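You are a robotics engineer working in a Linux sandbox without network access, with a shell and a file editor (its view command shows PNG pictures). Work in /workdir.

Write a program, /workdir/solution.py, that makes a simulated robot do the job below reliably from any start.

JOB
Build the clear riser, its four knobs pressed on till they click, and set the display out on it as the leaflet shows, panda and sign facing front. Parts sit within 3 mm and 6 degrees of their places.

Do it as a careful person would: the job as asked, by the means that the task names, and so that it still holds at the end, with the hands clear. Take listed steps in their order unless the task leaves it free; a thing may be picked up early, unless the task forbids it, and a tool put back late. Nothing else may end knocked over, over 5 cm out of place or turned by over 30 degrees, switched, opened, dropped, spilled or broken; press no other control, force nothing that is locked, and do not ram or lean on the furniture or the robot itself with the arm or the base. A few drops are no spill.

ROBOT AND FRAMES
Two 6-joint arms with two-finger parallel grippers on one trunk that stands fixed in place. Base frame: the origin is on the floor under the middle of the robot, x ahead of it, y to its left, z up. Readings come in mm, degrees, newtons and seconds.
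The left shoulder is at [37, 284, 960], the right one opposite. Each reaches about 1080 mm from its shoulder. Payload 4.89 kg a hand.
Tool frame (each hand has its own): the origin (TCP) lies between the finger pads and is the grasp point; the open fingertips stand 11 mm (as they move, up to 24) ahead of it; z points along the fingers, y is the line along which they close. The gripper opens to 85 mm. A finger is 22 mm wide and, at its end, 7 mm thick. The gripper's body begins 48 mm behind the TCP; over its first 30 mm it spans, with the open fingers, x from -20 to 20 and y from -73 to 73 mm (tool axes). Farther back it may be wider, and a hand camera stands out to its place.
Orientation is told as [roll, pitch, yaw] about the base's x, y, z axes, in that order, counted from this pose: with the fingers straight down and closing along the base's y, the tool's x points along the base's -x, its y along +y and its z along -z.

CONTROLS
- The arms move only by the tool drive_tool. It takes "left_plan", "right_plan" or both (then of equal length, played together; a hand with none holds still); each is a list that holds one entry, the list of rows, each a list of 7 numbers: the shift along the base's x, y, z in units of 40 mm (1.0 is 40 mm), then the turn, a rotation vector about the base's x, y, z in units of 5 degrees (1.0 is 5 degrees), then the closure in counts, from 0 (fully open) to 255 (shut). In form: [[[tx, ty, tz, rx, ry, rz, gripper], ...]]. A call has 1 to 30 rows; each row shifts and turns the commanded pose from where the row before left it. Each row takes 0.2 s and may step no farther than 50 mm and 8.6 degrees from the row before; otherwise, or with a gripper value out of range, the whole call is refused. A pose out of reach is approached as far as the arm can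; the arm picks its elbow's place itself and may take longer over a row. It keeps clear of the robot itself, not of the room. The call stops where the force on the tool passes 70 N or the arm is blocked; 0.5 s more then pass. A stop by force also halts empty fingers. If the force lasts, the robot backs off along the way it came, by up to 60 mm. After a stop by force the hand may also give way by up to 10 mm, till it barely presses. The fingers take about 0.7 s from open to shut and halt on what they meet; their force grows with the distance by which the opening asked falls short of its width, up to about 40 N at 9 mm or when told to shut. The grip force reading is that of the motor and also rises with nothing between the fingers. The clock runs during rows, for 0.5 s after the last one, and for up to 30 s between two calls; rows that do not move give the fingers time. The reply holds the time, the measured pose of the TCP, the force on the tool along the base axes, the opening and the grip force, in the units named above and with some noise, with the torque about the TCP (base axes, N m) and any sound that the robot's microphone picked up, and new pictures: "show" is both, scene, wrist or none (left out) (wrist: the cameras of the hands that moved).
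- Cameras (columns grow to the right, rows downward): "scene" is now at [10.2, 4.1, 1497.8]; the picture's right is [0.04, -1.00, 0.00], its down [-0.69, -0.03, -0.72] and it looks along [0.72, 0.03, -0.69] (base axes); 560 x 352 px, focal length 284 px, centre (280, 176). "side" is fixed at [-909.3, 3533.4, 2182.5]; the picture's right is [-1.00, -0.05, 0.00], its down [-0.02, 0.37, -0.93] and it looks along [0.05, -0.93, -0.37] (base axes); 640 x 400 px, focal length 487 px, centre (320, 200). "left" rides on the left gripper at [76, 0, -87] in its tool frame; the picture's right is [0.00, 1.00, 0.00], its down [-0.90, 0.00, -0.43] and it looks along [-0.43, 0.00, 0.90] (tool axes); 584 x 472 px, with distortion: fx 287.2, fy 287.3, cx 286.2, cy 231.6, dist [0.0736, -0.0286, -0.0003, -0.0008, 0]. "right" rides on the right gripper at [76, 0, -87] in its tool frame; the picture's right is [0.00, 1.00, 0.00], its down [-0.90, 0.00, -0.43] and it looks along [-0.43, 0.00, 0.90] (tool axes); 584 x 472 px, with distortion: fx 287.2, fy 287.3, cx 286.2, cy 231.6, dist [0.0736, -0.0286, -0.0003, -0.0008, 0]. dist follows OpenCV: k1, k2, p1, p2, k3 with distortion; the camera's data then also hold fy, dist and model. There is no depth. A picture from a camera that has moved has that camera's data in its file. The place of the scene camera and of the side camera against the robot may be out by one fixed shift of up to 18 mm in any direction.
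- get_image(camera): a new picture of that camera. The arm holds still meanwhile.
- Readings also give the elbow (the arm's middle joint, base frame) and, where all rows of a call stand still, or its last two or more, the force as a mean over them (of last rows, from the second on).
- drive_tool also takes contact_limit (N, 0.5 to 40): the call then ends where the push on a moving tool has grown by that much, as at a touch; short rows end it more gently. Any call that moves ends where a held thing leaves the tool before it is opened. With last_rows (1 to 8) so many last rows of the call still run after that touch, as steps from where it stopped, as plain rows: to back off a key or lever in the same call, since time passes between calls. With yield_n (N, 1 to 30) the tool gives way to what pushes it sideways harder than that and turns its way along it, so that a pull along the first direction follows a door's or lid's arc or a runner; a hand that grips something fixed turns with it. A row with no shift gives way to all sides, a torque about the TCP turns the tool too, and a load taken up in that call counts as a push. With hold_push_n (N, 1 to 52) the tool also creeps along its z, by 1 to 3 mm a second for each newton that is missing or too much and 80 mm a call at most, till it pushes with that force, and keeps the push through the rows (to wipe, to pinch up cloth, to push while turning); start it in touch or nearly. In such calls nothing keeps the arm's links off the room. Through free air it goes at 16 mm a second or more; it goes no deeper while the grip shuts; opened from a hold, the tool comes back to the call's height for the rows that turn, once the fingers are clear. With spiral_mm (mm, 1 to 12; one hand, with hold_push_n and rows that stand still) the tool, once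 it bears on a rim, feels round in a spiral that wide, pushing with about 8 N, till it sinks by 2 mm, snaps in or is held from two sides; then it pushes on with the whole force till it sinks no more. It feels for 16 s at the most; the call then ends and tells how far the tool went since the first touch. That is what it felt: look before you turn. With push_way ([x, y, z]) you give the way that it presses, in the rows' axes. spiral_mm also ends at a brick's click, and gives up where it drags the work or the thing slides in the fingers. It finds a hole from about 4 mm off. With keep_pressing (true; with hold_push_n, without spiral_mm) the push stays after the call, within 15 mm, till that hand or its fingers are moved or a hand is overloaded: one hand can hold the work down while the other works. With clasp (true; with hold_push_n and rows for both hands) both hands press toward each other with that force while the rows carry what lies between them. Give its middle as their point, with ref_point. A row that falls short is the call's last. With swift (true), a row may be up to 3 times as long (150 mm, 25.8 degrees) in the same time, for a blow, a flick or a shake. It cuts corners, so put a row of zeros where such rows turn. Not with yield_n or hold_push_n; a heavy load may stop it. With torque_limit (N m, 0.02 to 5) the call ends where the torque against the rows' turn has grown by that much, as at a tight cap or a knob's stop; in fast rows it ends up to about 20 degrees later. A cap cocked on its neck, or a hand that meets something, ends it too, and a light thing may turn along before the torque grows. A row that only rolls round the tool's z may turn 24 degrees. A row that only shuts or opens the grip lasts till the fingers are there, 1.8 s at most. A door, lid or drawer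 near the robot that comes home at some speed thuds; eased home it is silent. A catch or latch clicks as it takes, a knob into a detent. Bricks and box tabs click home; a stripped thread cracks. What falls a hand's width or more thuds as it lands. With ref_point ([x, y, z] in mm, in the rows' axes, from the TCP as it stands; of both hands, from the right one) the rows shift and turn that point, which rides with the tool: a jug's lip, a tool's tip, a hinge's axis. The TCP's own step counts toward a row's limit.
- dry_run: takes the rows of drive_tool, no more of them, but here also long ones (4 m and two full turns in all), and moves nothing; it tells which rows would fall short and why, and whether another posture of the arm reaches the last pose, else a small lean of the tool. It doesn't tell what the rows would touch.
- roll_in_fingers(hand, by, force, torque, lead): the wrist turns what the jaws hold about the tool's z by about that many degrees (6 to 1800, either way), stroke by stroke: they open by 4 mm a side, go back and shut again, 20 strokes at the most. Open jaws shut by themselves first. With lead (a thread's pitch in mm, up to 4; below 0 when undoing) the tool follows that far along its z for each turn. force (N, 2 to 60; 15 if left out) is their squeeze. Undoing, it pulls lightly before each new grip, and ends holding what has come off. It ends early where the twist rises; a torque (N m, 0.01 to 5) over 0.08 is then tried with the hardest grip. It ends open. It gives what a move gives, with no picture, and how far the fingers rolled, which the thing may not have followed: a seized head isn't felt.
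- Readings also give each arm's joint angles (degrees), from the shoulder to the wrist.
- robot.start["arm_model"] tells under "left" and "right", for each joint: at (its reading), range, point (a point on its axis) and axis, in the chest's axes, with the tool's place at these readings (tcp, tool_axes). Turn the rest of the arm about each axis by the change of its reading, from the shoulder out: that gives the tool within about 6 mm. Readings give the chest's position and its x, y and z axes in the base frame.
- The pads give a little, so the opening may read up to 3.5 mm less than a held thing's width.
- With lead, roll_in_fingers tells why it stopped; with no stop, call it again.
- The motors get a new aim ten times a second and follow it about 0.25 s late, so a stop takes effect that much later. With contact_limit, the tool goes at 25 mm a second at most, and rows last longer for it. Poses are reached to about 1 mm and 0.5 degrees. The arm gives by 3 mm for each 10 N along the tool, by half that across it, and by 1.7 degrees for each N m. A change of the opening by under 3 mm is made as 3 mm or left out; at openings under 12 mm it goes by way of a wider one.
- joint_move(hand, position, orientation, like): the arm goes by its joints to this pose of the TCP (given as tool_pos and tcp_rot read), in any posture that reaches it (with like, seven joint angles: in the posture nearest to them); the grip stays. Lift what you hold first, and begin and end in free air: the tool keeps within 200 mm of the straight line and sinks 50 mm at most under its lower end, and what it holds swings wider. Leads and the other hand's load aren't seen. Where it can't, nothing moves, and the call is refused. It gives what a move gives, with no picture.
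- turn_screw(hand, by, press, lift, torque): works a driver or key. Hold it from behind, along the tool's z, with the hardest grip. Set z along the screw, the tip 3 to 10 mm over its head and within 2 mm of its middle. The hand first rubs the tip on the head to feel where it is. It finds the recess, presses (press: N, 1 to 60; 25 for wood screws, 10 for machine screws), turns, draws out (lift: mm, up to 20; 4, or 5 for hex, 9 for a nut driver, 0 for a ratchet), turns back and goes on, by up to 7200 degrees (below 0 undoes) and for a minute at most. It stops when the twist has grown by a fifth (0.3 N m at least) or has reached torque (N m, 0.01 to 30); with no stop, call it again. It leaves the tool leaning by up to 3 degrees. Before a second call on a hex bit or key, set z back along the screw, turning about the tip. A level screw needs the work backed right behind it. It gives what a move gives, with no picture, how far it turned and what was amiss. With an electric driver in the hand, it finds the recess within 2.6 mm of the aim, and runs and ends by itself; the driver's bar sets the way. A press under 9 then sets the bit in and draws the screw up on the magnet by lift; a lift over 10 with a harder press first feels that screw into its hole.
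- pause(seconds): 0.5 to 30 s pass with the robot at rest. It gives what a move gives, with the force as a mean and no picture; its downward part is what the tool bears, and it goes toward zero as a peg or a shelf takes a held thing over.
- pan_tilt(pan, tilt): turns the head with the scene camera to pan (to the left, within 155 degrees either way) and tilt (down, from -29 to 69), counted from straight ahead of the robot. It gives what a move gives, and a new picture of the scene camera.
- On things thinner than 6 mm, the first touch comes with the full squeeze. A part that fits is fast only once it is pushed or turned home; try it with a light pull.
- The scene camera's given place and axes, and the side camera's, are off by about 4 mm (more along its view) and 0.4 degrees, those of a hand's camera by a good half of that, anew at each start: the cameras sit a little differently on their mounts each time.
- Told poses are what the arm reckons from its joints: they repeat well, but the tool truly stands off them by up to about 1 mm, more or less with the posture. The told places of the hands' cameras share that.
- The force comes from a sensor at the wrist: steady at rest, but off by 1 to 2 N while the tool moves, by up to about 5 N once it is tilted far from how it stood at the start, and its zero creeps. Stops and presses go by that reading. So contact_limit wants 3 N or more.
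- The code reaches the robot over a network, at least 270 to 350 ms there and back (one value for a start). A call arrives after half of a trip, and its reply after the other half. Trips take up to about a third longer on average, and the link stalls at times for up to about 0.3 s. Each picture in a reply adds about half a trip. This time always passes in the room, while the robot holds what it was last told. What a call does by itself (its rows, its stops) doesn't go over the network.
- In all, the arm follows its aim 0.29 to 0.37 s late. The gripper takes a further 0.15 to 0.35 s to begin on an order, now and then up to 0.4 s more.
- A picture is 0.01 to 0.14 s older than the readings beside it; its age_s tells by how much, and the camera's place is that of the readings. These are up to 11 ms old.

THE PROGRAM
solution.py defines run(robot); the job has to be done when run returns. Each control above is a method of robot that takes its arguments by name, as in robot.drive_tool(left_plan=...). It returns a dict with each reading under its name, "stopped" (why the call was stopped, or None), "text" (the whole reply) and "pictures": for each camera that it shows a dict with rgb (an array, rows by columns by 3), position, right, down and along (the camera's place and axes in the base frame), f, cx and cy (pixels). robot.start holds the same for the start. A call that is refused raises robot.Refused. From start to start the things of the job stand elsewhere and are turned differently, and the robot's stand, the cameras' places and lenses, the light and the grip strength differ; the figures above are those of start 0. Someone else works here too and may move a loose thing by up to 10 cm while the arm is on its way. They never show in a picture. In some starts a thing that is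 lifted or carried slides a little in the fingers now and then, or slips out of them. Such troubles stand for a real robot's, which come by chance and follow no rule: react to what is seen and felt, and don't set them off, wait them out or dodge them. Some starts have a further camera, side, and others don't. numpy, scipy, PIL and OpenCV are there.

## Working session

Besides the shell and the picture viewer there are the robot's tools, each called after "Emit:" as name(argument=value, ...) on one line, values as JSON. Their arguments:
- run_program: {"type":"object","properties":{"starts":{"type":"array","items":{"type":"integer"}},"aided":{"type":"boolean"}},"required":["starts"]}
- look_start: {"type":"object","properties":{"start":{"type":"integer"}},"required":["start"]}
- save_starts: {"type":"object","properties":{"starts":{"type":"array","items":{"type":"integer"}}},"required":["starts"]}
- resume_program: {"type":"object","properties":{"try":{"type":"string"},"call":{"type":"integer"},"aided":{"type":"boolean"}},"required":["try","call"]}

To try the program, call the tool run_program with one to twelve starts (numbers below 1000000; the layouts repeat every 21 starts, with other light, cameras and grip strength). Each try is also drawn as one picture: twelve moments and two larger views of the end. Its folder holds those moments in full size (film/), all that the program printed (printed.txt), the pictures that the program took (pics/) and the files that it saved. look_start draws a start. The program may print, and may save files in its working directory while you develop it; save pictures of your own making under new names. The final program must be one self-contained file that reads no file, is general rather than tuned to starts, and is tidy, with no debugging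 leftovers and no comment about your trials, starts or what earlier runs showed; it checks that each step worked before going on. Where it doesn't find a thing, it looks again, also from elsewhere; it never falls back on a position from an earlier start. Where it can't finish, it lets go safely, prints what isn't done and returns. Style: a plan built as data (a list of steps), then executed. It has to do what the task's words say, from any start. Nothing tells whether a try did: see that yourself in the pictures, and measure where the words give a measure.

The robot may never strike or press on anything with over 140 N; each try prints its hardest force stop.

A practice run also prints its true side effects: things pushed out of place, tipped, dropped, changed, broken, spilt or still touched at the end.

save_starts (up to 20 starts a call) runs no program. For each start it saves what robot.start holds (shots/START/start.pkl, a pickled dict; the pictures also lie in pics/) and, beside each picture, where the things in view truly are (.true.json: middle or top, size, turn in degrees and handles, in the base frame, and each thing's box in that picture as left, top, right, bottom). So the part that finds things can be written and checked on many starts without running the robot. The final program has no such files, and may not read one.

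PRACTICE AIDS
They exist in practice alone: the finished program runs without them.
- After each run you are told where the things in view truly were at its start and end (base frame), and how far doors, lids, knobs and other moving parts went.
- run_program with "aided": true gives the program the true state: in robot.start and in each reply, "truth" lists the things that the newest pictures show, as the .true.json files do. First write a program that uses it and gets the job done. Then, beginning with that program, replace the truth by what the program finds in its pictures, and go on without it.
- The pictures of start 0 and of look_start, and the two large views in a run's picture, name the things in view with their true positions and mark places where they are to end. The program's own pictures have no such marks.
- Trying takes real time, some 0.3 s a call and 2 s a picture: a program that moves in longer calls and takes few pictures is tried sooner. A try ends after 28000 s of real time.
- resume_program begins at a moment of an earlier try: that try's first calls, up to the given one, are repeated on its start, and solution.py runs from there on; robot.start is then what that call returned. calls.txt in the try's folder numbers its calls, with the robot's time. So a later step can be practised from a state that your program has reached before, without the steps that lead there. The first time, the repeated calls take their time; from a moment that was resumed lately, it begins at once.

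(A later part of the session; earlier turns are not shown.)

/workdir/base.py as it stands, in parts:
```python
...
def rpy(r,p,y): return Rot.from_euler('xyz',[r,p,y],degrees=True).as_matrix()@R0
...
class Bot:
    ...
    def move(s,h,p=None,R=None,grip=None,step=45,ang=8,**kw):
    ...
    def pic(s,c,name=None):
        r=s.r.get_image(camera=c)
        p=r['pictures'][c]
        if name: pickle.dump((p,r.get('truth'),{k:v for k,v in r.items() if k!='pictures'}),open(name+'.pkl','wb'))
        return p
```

Emit:
run_program(starts=[0], aided=true)

```text
start 0: the program ran to its end; ended at 19 s after 15 calls; force stops 0; side effects: none; picture: runs/002_start0/film.png
truly, at the start (base frame, mm): riser plinth middle [903.0, 40.0, 756.0], turned -91.0 degrees; riser post middle [956.0, 454.0, 801.0], turned -89.0 degrees; riser post middle [956.0, 406.0, 801.0], turned -89.0 degrees; riser post middle [957.0, 358.0, 801.0], turned -89.0 degrees; riser post middle [958.0, 310.0, 801.0], turned -89.0 degrees; clear riser deck middle [688.0, 64.0, 755.0], turned 97.0 degrees; small cocoa tub middle [789.0, -239.0, 784.0], turned -104.0 degrees; small cocoa tub middle [968.0, -341.0, 784.0], turned 11.0 degrees; panda ornament middle [854.0, -469.0, 780.0], turned 110.0 degrees; oblong sweet dish middle [653.0, -201.0, 750.0], turned 82.0 degrees; foil truffle middle [660.0, -376.0, 750.0], turned 139.0 degrees; foil truffle middle [856.0, -224.0, 750.0], turned 96.0 degrees; foil truffle middle [882.0, -393.0, 750.0], turned -79.0 degrees; roast sample tin middle [784.0, 308.0, 771.0], turned -175.0 degrees; roast sample tin middle [787.0, 554.0, 771.0], turned 82.0 degrees; roast sample tin middle [705.0, 303.0, 771.0], turned 136.0 degrees
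truly, at the end (base frame, mm): riser plinth middle [903.0, 40.0, 756.0], turned -91.0 degrees; riser post middle [956.0, 454.0, 801.0], turned -89.0 degrees; riser post middle [957.0, 358.0, 801.0], turned -89.0 degrees; riser post middle [958.0, 310.0, 801.0], turned -89.0 degrees; clear riser deck middle [688.0, 64.0, 755.0], turned 97.0 degrees; small cocoa tub middle [789.0, -239.0, 784.0], turned -104.0 degrees; small cocoa tub middle [968.0, -341.0, 784.0], turned 11.0 degrees; panda ornament middle [854.0, -469.0, 780.0], turned 110.0 degrees; oblong sweet dish middle [653.0, -201.0, 750.0], turned 82.0 degrees; foil truffle middle [660.0, -376.0, 750.0], turned 139.0 degrees; foil truffle middle [882.0, -393.0, 750.0], turned -79.0 degrees; roast sample tin middle [784.0, 308.0, 771.0], turned -175.0 degrees; roast sample tin middle [787.0, 554.0, 771.0], turned 82.0 degrees; roast sample tin middle [705.0, 303.0, 771.0], turned 136.0 degrees; cocoa sign middle [791.0, -346.0, 776.0], turned -116.0 degrees; display leaflet middle [1157.0, 257.0, 873.0], turned -92.0 degrees
z of: [170.0, -170.0]
chest position: [-0.0, 0.0, 960.2]
chest axes: [[1.0, 0.0, 0.0], [0.0, 1.0, 0.0], [0.0, 0.0, 1.0]]
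head pan, tilt: [2.4, 43.6]
t: 14.0
left_tool_pos: [1000.4, 271.0, 960.2]
left_tcp_rot: [-0.1, -44.9, 0.2]
left_contact_force: [0.6, -1.2, 0.3]
left_wrist_torque: [0.16, 0.11, 0.14]
left_grip_width: 85.3
left_grasp_force: 0.1
left_joint angles: [1.1, 53.3, 0.0, 59.8, 157.9, 90.8, 0.9]
left_elbow: [399.9, 405.9, 1214.1]
right_tool_pos: [600.1, -350.0, 1099.4]
right_tcp_rot: [-0.2, 0.0, 0.2]
right_contact_force: [-0.3, 0.1, 0.1]
right_wrist_torque: [-0.02, -0.05, 0.01]
right_grip_width: 85.3
right_grasp_force: 0.1
right_joint angles: [-6.8, 5.2, 0.0, 90.9, 96.1, 90.2, -6.9]
right_elbow: [99.1, -417.9, 1383.0]
left joints allow a turn about the tool's z of: [170.0, -170.0]
chest position: [-0.0, 0.0, 960.2]
chest axes: [[1.0, 0.0, 0.0], [0.0, 1.0, 0.0], [0.0, 0.0, 1.0]]
head pan, tilt: [2.4, 43.6]
t: 16.3
left_tool_pos: [999.6, 130.9, 959.8]
left_tcp_rot: [0.6, -44.8, -0.3]
left_contact_force: [0.9, -0.1, 0.5]
left_wrist_torque: [0.04, 0.17, 0.01]
left_grip_width: 85.3
left_grasp_force: 0.0
left_joint angles: [11.3, 59.1, 0.0, 48.1, 151.5, 98.3, 7.9]
left_elbow: [415.9, 341.1, 1178.0]
right_tool_pos: [600.0, -350.2, 1099.4]
right_tcp_rot: [-0.2, 0.0, 0.1]
right_contact_force: [0.0, 0.1, -0.1]
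right_wrist_torque: [-0.02, 0.02, 0.0]
right_grip_width: 85.3
right_grasp_force: 0.1
right_joint angles: [-6.8, 5.2, 0.0, 90.9, 96.1, 90.2, -6.9]
right_elbow: [99.1, -417.9, 1383.0]
left joints allow a turn about the tool's z of: [180.0, -160.0]
chest position: [-0.0, -0.1, 960.2]
chest axes: [[1.0, -0.0002, -0.0001], [0.0002, 1.0, 0.0001], [0.0001, -0.0001, 1.0]]
head pan, tilt: [2.4, 43.6]
t: 18.2
left_tool_pos: [999.8, 129.6, 900.1]
left_tcp_rot: [-0.2, -40.2, 0.1]
left_contact_force: [-0.3, -0.9, 0.5]
left_wrist_torque: [0.16, 0.03, 0.09]
left_grip_width: 85.3
left_grasp_force: 0.0
left_joint angles: [11.1, 63.0, 0.0, 46.7, 149.3, 97.0, 8.6]
left_elbow: [430.0, 340.1, 1152.9]
right_tool_pos: [600.1, -349.9, 1099.5]
right_tcp_rot: [-0.2, 0.0, 0.2]
right_contact_force: [0.0, 0.5, 0.0]
right_wrist_torque: [-0.08, 0.0, 0.0]
right_grip_width: 85.3
right_grasp_force: 0.1
right_joint angles: [-6.8, 5.2, 0.0, 90.9, 96.1, 90.2, -6.9]
right_elbow: [99.1, -417.9, 1383.0]
left joints allow a turn about the tool's z of: [180.0, -160.0]
chest position: [-0.0, 0.0, 960.2]
chest axes: [[1.0, 0.0, 0.0], [0.0, 1.0, 0.0], [0.0, 0.0, 1.0]]
head pan, tilt: [2.4, 43.6]
```

```bash
cd /workdir; ls runs/002_start0 runs/002_start0/*/; head -c 1500 runs/002_start0/printed.txt; cat runs/002_start0/calls.txt | cut -c1-200 | head
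```

```text
runs/002_start0:
calls.txt
film
film.png
leaf0.pkl
leaf1.pkl
leaf2.pkl
leaf3.pkl
leaf4.pkl
leaf5.pkl
leaf6.pkl
pics
printed.txt
solution.py

runs/002_start0/film/:
00_0s.png
01_0s.png
02_6s.png
03_6s.png
04_6s.png
05_11s.png
06_11s.png
07_16s.png
08_16s.png
09_16s.png
10_19s.png
11_19s.png

runs/002_start0/pics/:
000_left.json
000_left.png
000_right.json
000_right.png
000_scene.json
000_scene.png
000_side.json
000_side.png
003_left.json
003_left.png
006_left.json
006_left.png
008_left.json
008_left.png
011_left.json
011_left.png
013_left.json
013_left.png
016_left.json
016_left.png
018_left.json
018_left.png
[{'name': 'riser plinth', 'centre': [903.0, 40.0, 756.0], 'size': [380.0, 190.0, 32.0], 'yaw': -91.0, 'tilt': 0, 'foot_top_z': [740.0, 772.0]}, {'name': 'riser post', 'centre': [956.0, 454.0, 801.0], 'size': [15.0, 15.0, 113.0], 'yaw': -89.0, 'tilt': 0, 'foot_top_z': [745.0, 858.0]}, {'name': 'riser post', 'centre': [956.0, 406.0, 801.0], 'size': [15.0, 15.0, 113.0], 'yaw': -89.0, 'tilt': 0, 'foot_top_z': [745.0, 858.0]}, {'name': 'riser post', 'centre': [957.0, 358.0, 801.0], 'size': [15.0, 15.0, 113.0], 'yaw': -89.0, 'tilt': 0, 'foot_top_z': [745.0, 858.0]}, {'name': 'riser post', 'centre': [958.0, 310.0, 801.0], 'size': [15.0, 15.0, 113.0], 'yaw': -89.0, 'tilt': 0, 'foot_top_z': [745.0, 858.0]}, {'name': 'clear riser deck', 'centre': [688.0, 64.0, 755.0], 'size': [360.0, 115.0, 30.0], 'yaw': 97.0, 'tilt': 0, 'foot_top_z': [740.0, 770.0]}, {'name': 'small cocoa tub', 'centre': [789.0, -239.0, 784.0], 'size': [58.0, 46.0, 88.0], 'yaw': -104.0, 'tilt': 0, 'foot_top_z': [740.0, 828.0]}, {'name': 'small cocoa tub', 'centre': [968.0, -341.0, 784.0], 'size': [58.0, 46.0, 88.0], 'yaw': 11.0, 'tilt': 0, 'foot_top_z': [740.0, 828.0]}, {'name': 'panda ornament',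 'centre': [854.0, -469.0, 780.0], 'size': [52.0, 52.0, 80.0], 'yaw': 110.0, 'tilt': 0, 'foot_top_z': [740.0, 820.0]}, {'name': 'oblong sweet dish', 'centre': [653.0, -201.0, 750.0], 'size': [56.0, 102.0, 20.0], 'yaw': 82.0, 'tilt': 0, 'foot_top_z': [740.0, 760.0]}, {'name': 'foil truffle', 'centre': [660.0, -376.0, 750.0], 's1 1.7 s drive_tool
2 3.9 s drive_tool
3 4.3 s get_image
4 5.8 s drive_tool
5 6.3 s get_image
6 7.9 s drive_tool
7 8.2 s get_image
8 11.1 s drive_tool
9 11.5 s get_image
10 14.0 s drive_tool
```

View /workdir/runs/002_start0/film.png

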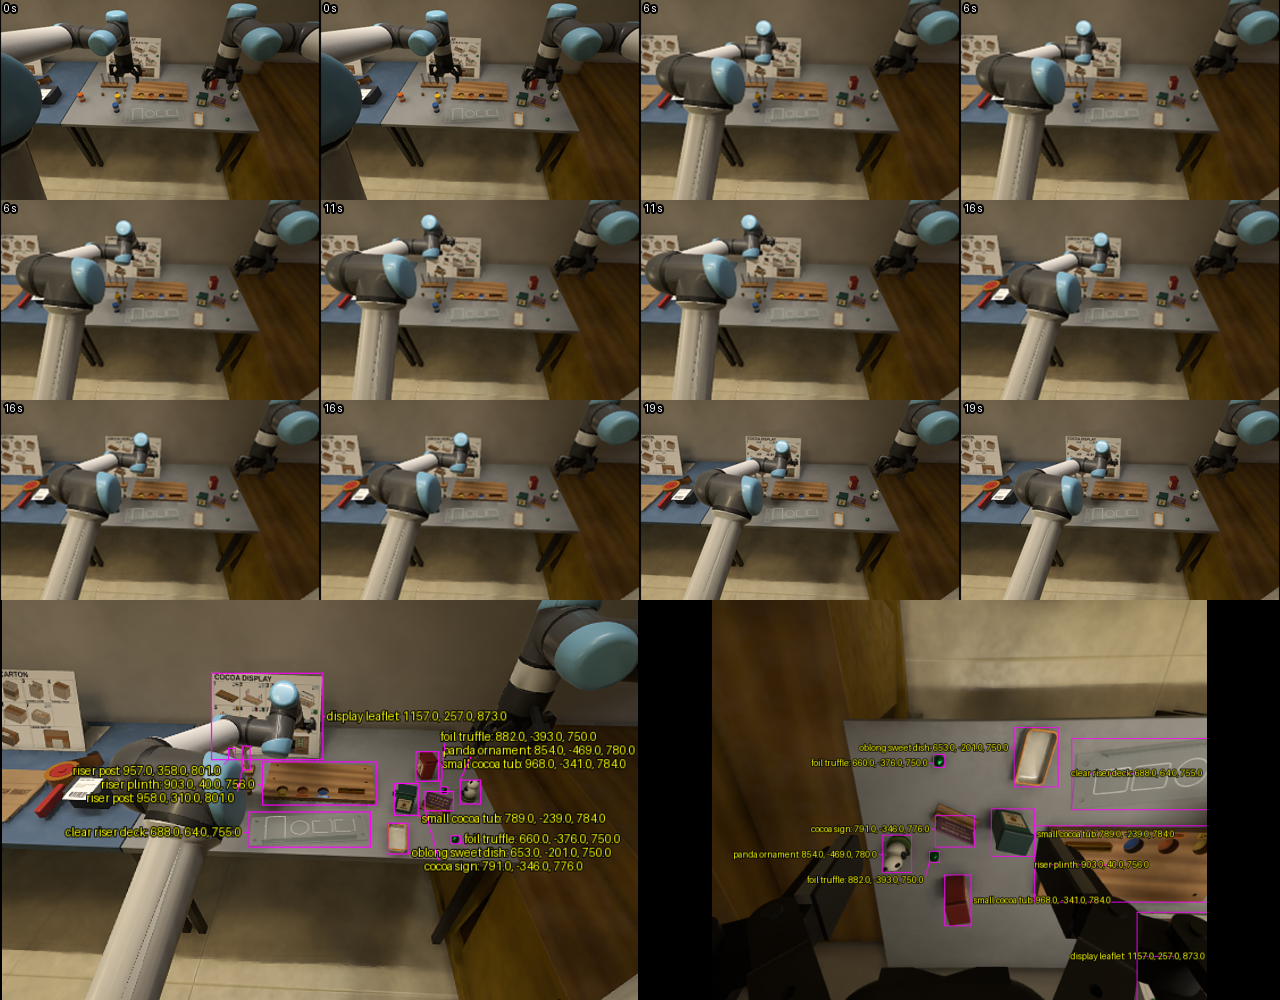

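```bash
cd /workdir; python -c "
import cv2,numpy as np,pickle
ims=[pickle.load(open(f'runs/002_start0/leaf{i}.pkl','rb'))[0]['rgb'][::-1,::-1,::-1] for i in range(7)]
cv2.imwrite('v/a.png',np.vstack([np.hstack(ims[:3]),np.hstack(ims[3:6])]))
for i in range(7):
    for t in pickle.load(open(f'runs/002_start0/leaf{i}.pkl','rb'))[1]:
        if 'leaf' in t['name'] or 'knob' in t['name']: print(t)
"
```

```text
(no output)
```

View /workdir/v/a.png

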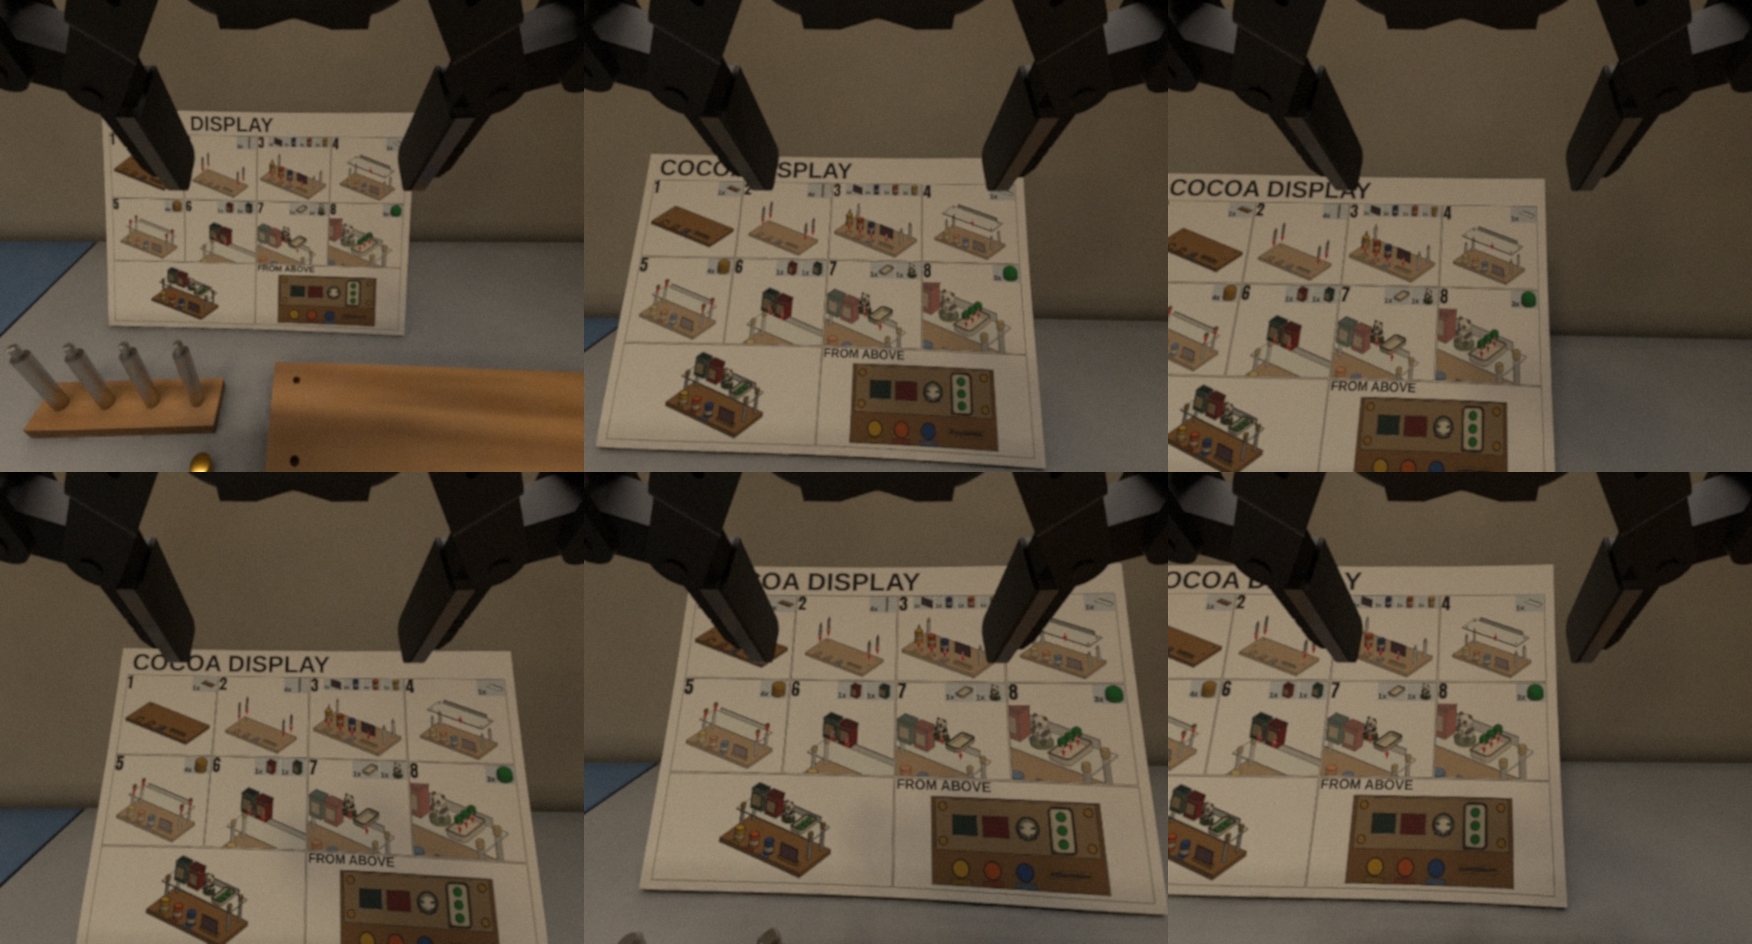

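```bash
cd /workdir; python -c "
import pickle
for i in (0,6):
    p,t,r=pickle.load(open(f'runs/002_start0/leaf{i}.pkl','rb'))
    print([x['name'] for x in t]); print(r.keys())
print(r['text'])
"
cat > e1.py <<'E'
def camto(b,h,c,R,name):
    # put the camera of hand h at c
    p=np.array(c,float)-R@np.array([76,0,-87.])
    r=b.move(h,p,R)
    print(name,np.round(p),r[h+'_tool_pos'],r[h+'_tcp_rot'])
    return b.pic(h,name)
def run(robot):
    b=Bot(robot)
    b.move('right',[600,-350,1100],rpy(0,0,0))
    b.move('left',[900,200,1050],rpy(0,-30,0))
    i=0
    for p in [(1090,150,1040),(1090,250,1040),(1090,350,1040),(1080,350,970),(1080,250,970),(1080,150,970),(1065,170,890)]:
        b.move('left',p,rpy(0,-50,0)); b.pic('left',f'leaf{i}'); i+=1
        print(b.last['left_tool_pos'],b.last['left_tcp_rot'])
    b.move('left',(1060,200,980),rpy(0,-45,0))
    b.move('left',(1070,330,960),rpy(0,-30,0)); b.pic('left','leaf7')
    b.move('left',(900,380,960),rpy(0,0,0))
    b.move('left',(950,380,900),rpy(0,0,0)); b.pic('left','p0')
    b.move('left',(880,380,880),rpy(0,-35,0)); b.pic('left','p1')
    b.move('left',(860,370,840),rpy(0,0,0)); b.pic('left','p2')
    b.move('left',(860,140,860),rpy(0,0,0)); b.pic('left','p3')
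    b.move('left',(900,40,960),rpy(0,0,0)); b.pic('left','p4')
    b.move('left',(850,-40,830),rpy(0,0,0)); b.pic('left','p5')
    b.move('left',(700,170,830),rpy(0,0,0)); b.pic('left','p6')
    b.move('left',(720,60,900),rpy(0,0,0)); b.pic('left','p7')
    b.move('left',(600,170,810),rpy(0,-30,0)); b.pic('left','p8')
    b.move('left',(620,300,860),rpy(0,-30,0)); b.pic('left','p9')
    b.move('left',(620,400,1000),rpy(0,0,0))
    b.move('right',(660,-200,830),rpy(0,0,0)); b.pic('right','q0')
    b.move('right',(730,-330,860),rpy(0,-25,0)); b.pic('right','q1')
    b.move('right',(850,-469,900),rpy(0,0,0)); b.pic('right','q2')
    b.move('right',(860,-469,900),rpy(0,0,180-15)); b.pic('right','q3')
    b.move('right',(860,-300,900),rpy(0,0,90)); b.pic('right','q4')
    b.move('right',(790,-380,880),rpy(0,0,60)); b.pic('right','q5')
E
cat base.py e1.py > solution.py
```

```text
['riser plinth', 'riser post', 'riser post', 'riser post', 'riser post', 'clear riser deck', 'small cocoa tub', 'small cocoa tub', 'panda ornament', 'oblong sweet dish', 'foil truffle', 'foil truffle', 'roast sample tin', 'roast sample tin', 'roast sample tin', 'cocoa sign']
dict_keys(['stopped', 'text', 'taken', 'truth'])
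['riser plinth', 'riser post', 'riser post', 'riser post', 'riser post', 'clear riser deck', 'small cocoa tub', 'small cocoa tub', 'panda ornament', 'oblong sweet dish', 'foil truffle', 'foil truffle', 'roast sample tin', 'roast sample tin', 'roast sample tin', 'cocoa sign']
dict_keys(['stopped', 'text', 'taken', 'truth'])
taken
```

Emit:
run_program(starts=[0], aided=true)

```text
start 0: the program ran to its end; ended at 72 s after 53 calls; force stops 0; side effects: none; picture: runs/003_start0/film.png
truly, at the start (base frame, mm): riser plinth middle [903.0, 40.0, 756.0], turned -91.0 degrees; riser post middle [956.0, 454.0, 801.0], turned -89.0 degrees; riser post middle [956.0, 406.0, 801.0], turned -89.0 degrees; riser post middle [957.0, 358.0, 801.0], turned -89.0 degrees; riser post middle [958.0, 310.0, 801.0], turned -89.0 degrees; clear riser deck middle [688.0, 64.0, 755.0], turned 97.0 degrees; small cocoa tub middle [789.0, -239.0, 784.0], turned -104.0 degrees; small cocoa tub middle [968.0, -341.0, 784.0], turned 11.0 degrees; panda ornament middle [854.0, -469.0, 780.0], turned 110.0 degrees; oblong sweet dish middle [653.0, -201.0, 750.0], turned 82.0 degrees; foil truffle middle [660.0, -376.0, 750.0], turned 139.0 degrees; foil truffle middle [856.0, -224.0, 750.0], turned 96.0 degrees; foil truffle middle [882.0, -393.0, 750.0], turned -79.0 degrees; roast sample tin middle [784.0, 308.0, 771.0], turned -175.0 degrees; roast sample tin middle [787.0, 554.0, 771.0], turned 82.0 degrees; roast sample tin middle [705.0, 303.0, 771.0], turned 136.0 degrees
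truly, at the end (base frame, mm): riser plinth middle [903.0, 40.0, 756.0], turned -91.0 degrees; riser post middle [956.0, 454.0, 801.0], turned -89.0 degrees; riser post middle [956.0, 406.0, 801.0], turned -89.0 degrees; riser post middle [957.0, 358.0, 801.0], turned -89.0 degrees; riser post middle [958.0, 310.0, 801.0], turned -89.0 degrees; clear riser deck middle [688.0, 64.0, 755.0], turned 97.0 degrees; small cocoa tub middle [789.0, -239.0, 784.0], turned -104.0 degrees; small cocoa tub middle [968.0, -341.0, 784.0], turned 11.0 degrees; panda ornament middle [854.0, -469.0, 780.0], turned 110.0 degrees; oblong sweet dish middle [653.0, -201.0, 750.0], turned 82.0 degrees; foil truffle middle [660.0, -376.0, 750.0], turned 139.0 degrees; foil truffle middle [856.0, -224.0, 750.0], turned 96.0 degrees; foil truffle middle [882.0, -393.0, 750.0], turned -79.0 degrees; roast sample tin middle [784.0, 308.0, 771.0], turned -175.0 degrees; roast sample tin middle [787.0, 554.0, 771.0], turned 82.0 degrees; roast sample tin middle [705.0, 303.0, 771.0], turned 136.0 degrees
[1078.4, 152.8, 1039.6] [-0.4, -49.3, 0.4]
[1090.0, 250.5, 1040.6] [-0.2, -50.0, -0.2]
[1090.0, 350.5, 1039.5] [0.3, -50.0, 0.0]
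[1080.4, 349.4, 970.4] [-0.2, -50.1, 0.3]
[1080.1, 250.6, 970.0] [0.4, -49.9, -0.2]
[1079.1, 150.5, 970.4] [-0.3, -49.8, 0.1]
[1065.7, 168.7, 889.6] [0.5, -50.3, -0.6]
```

```bash
cd /workdir; cat > mont.py <<'E'
import cv2,numpy as np,pickle,sys
def mont(ims,cols,out,scale=1):
    ims=[cv2.resize(i,None,fx=scale,fy=scale,interpolation=cv2.INTER_CUBIC) if scale!=1 else i for i in ims]
    H=max(i.shape[0] for i in ims);W=max(i.shape[1] for i in ims)
    ims=[np.pad(i,((0,H-i.shape[0]),(0,W-i.shape[1]),(0,0))) for i in ims]
    while len(ims)%cols: ims.append(ims[0]*0)
    cv2.imwrite(out,np.vstack([np.hstack(ims[i:i+cols]) for i in range(0,len(ims),cols)]))
def ld(f): return np.ascontiguousarray(pickle.load(open(f,'rb'))[0]['rgb'][::-1,::-1,::-1])
def br(i,g=1.4): return np.clip(i.astype(float)*g,0,255).astype(np.uint8)
E
python -c "
from mont import *
d='runs/003_start0/'
mont([br(ld(d+f'leaf{i}.pkl'))[130:] for i in (2,0,3,4,7,6)],2,'v/a.png',1.6)
mont([br(ld(d+f'p{i}.pkl'),1.2) for i in range(9)],3,'v/b.png')
mont([br(ld(d+f'q{i}.pkl'),1.2) for i in range(6)],3,'v/c.png')
"
```

```text
(no output)
```

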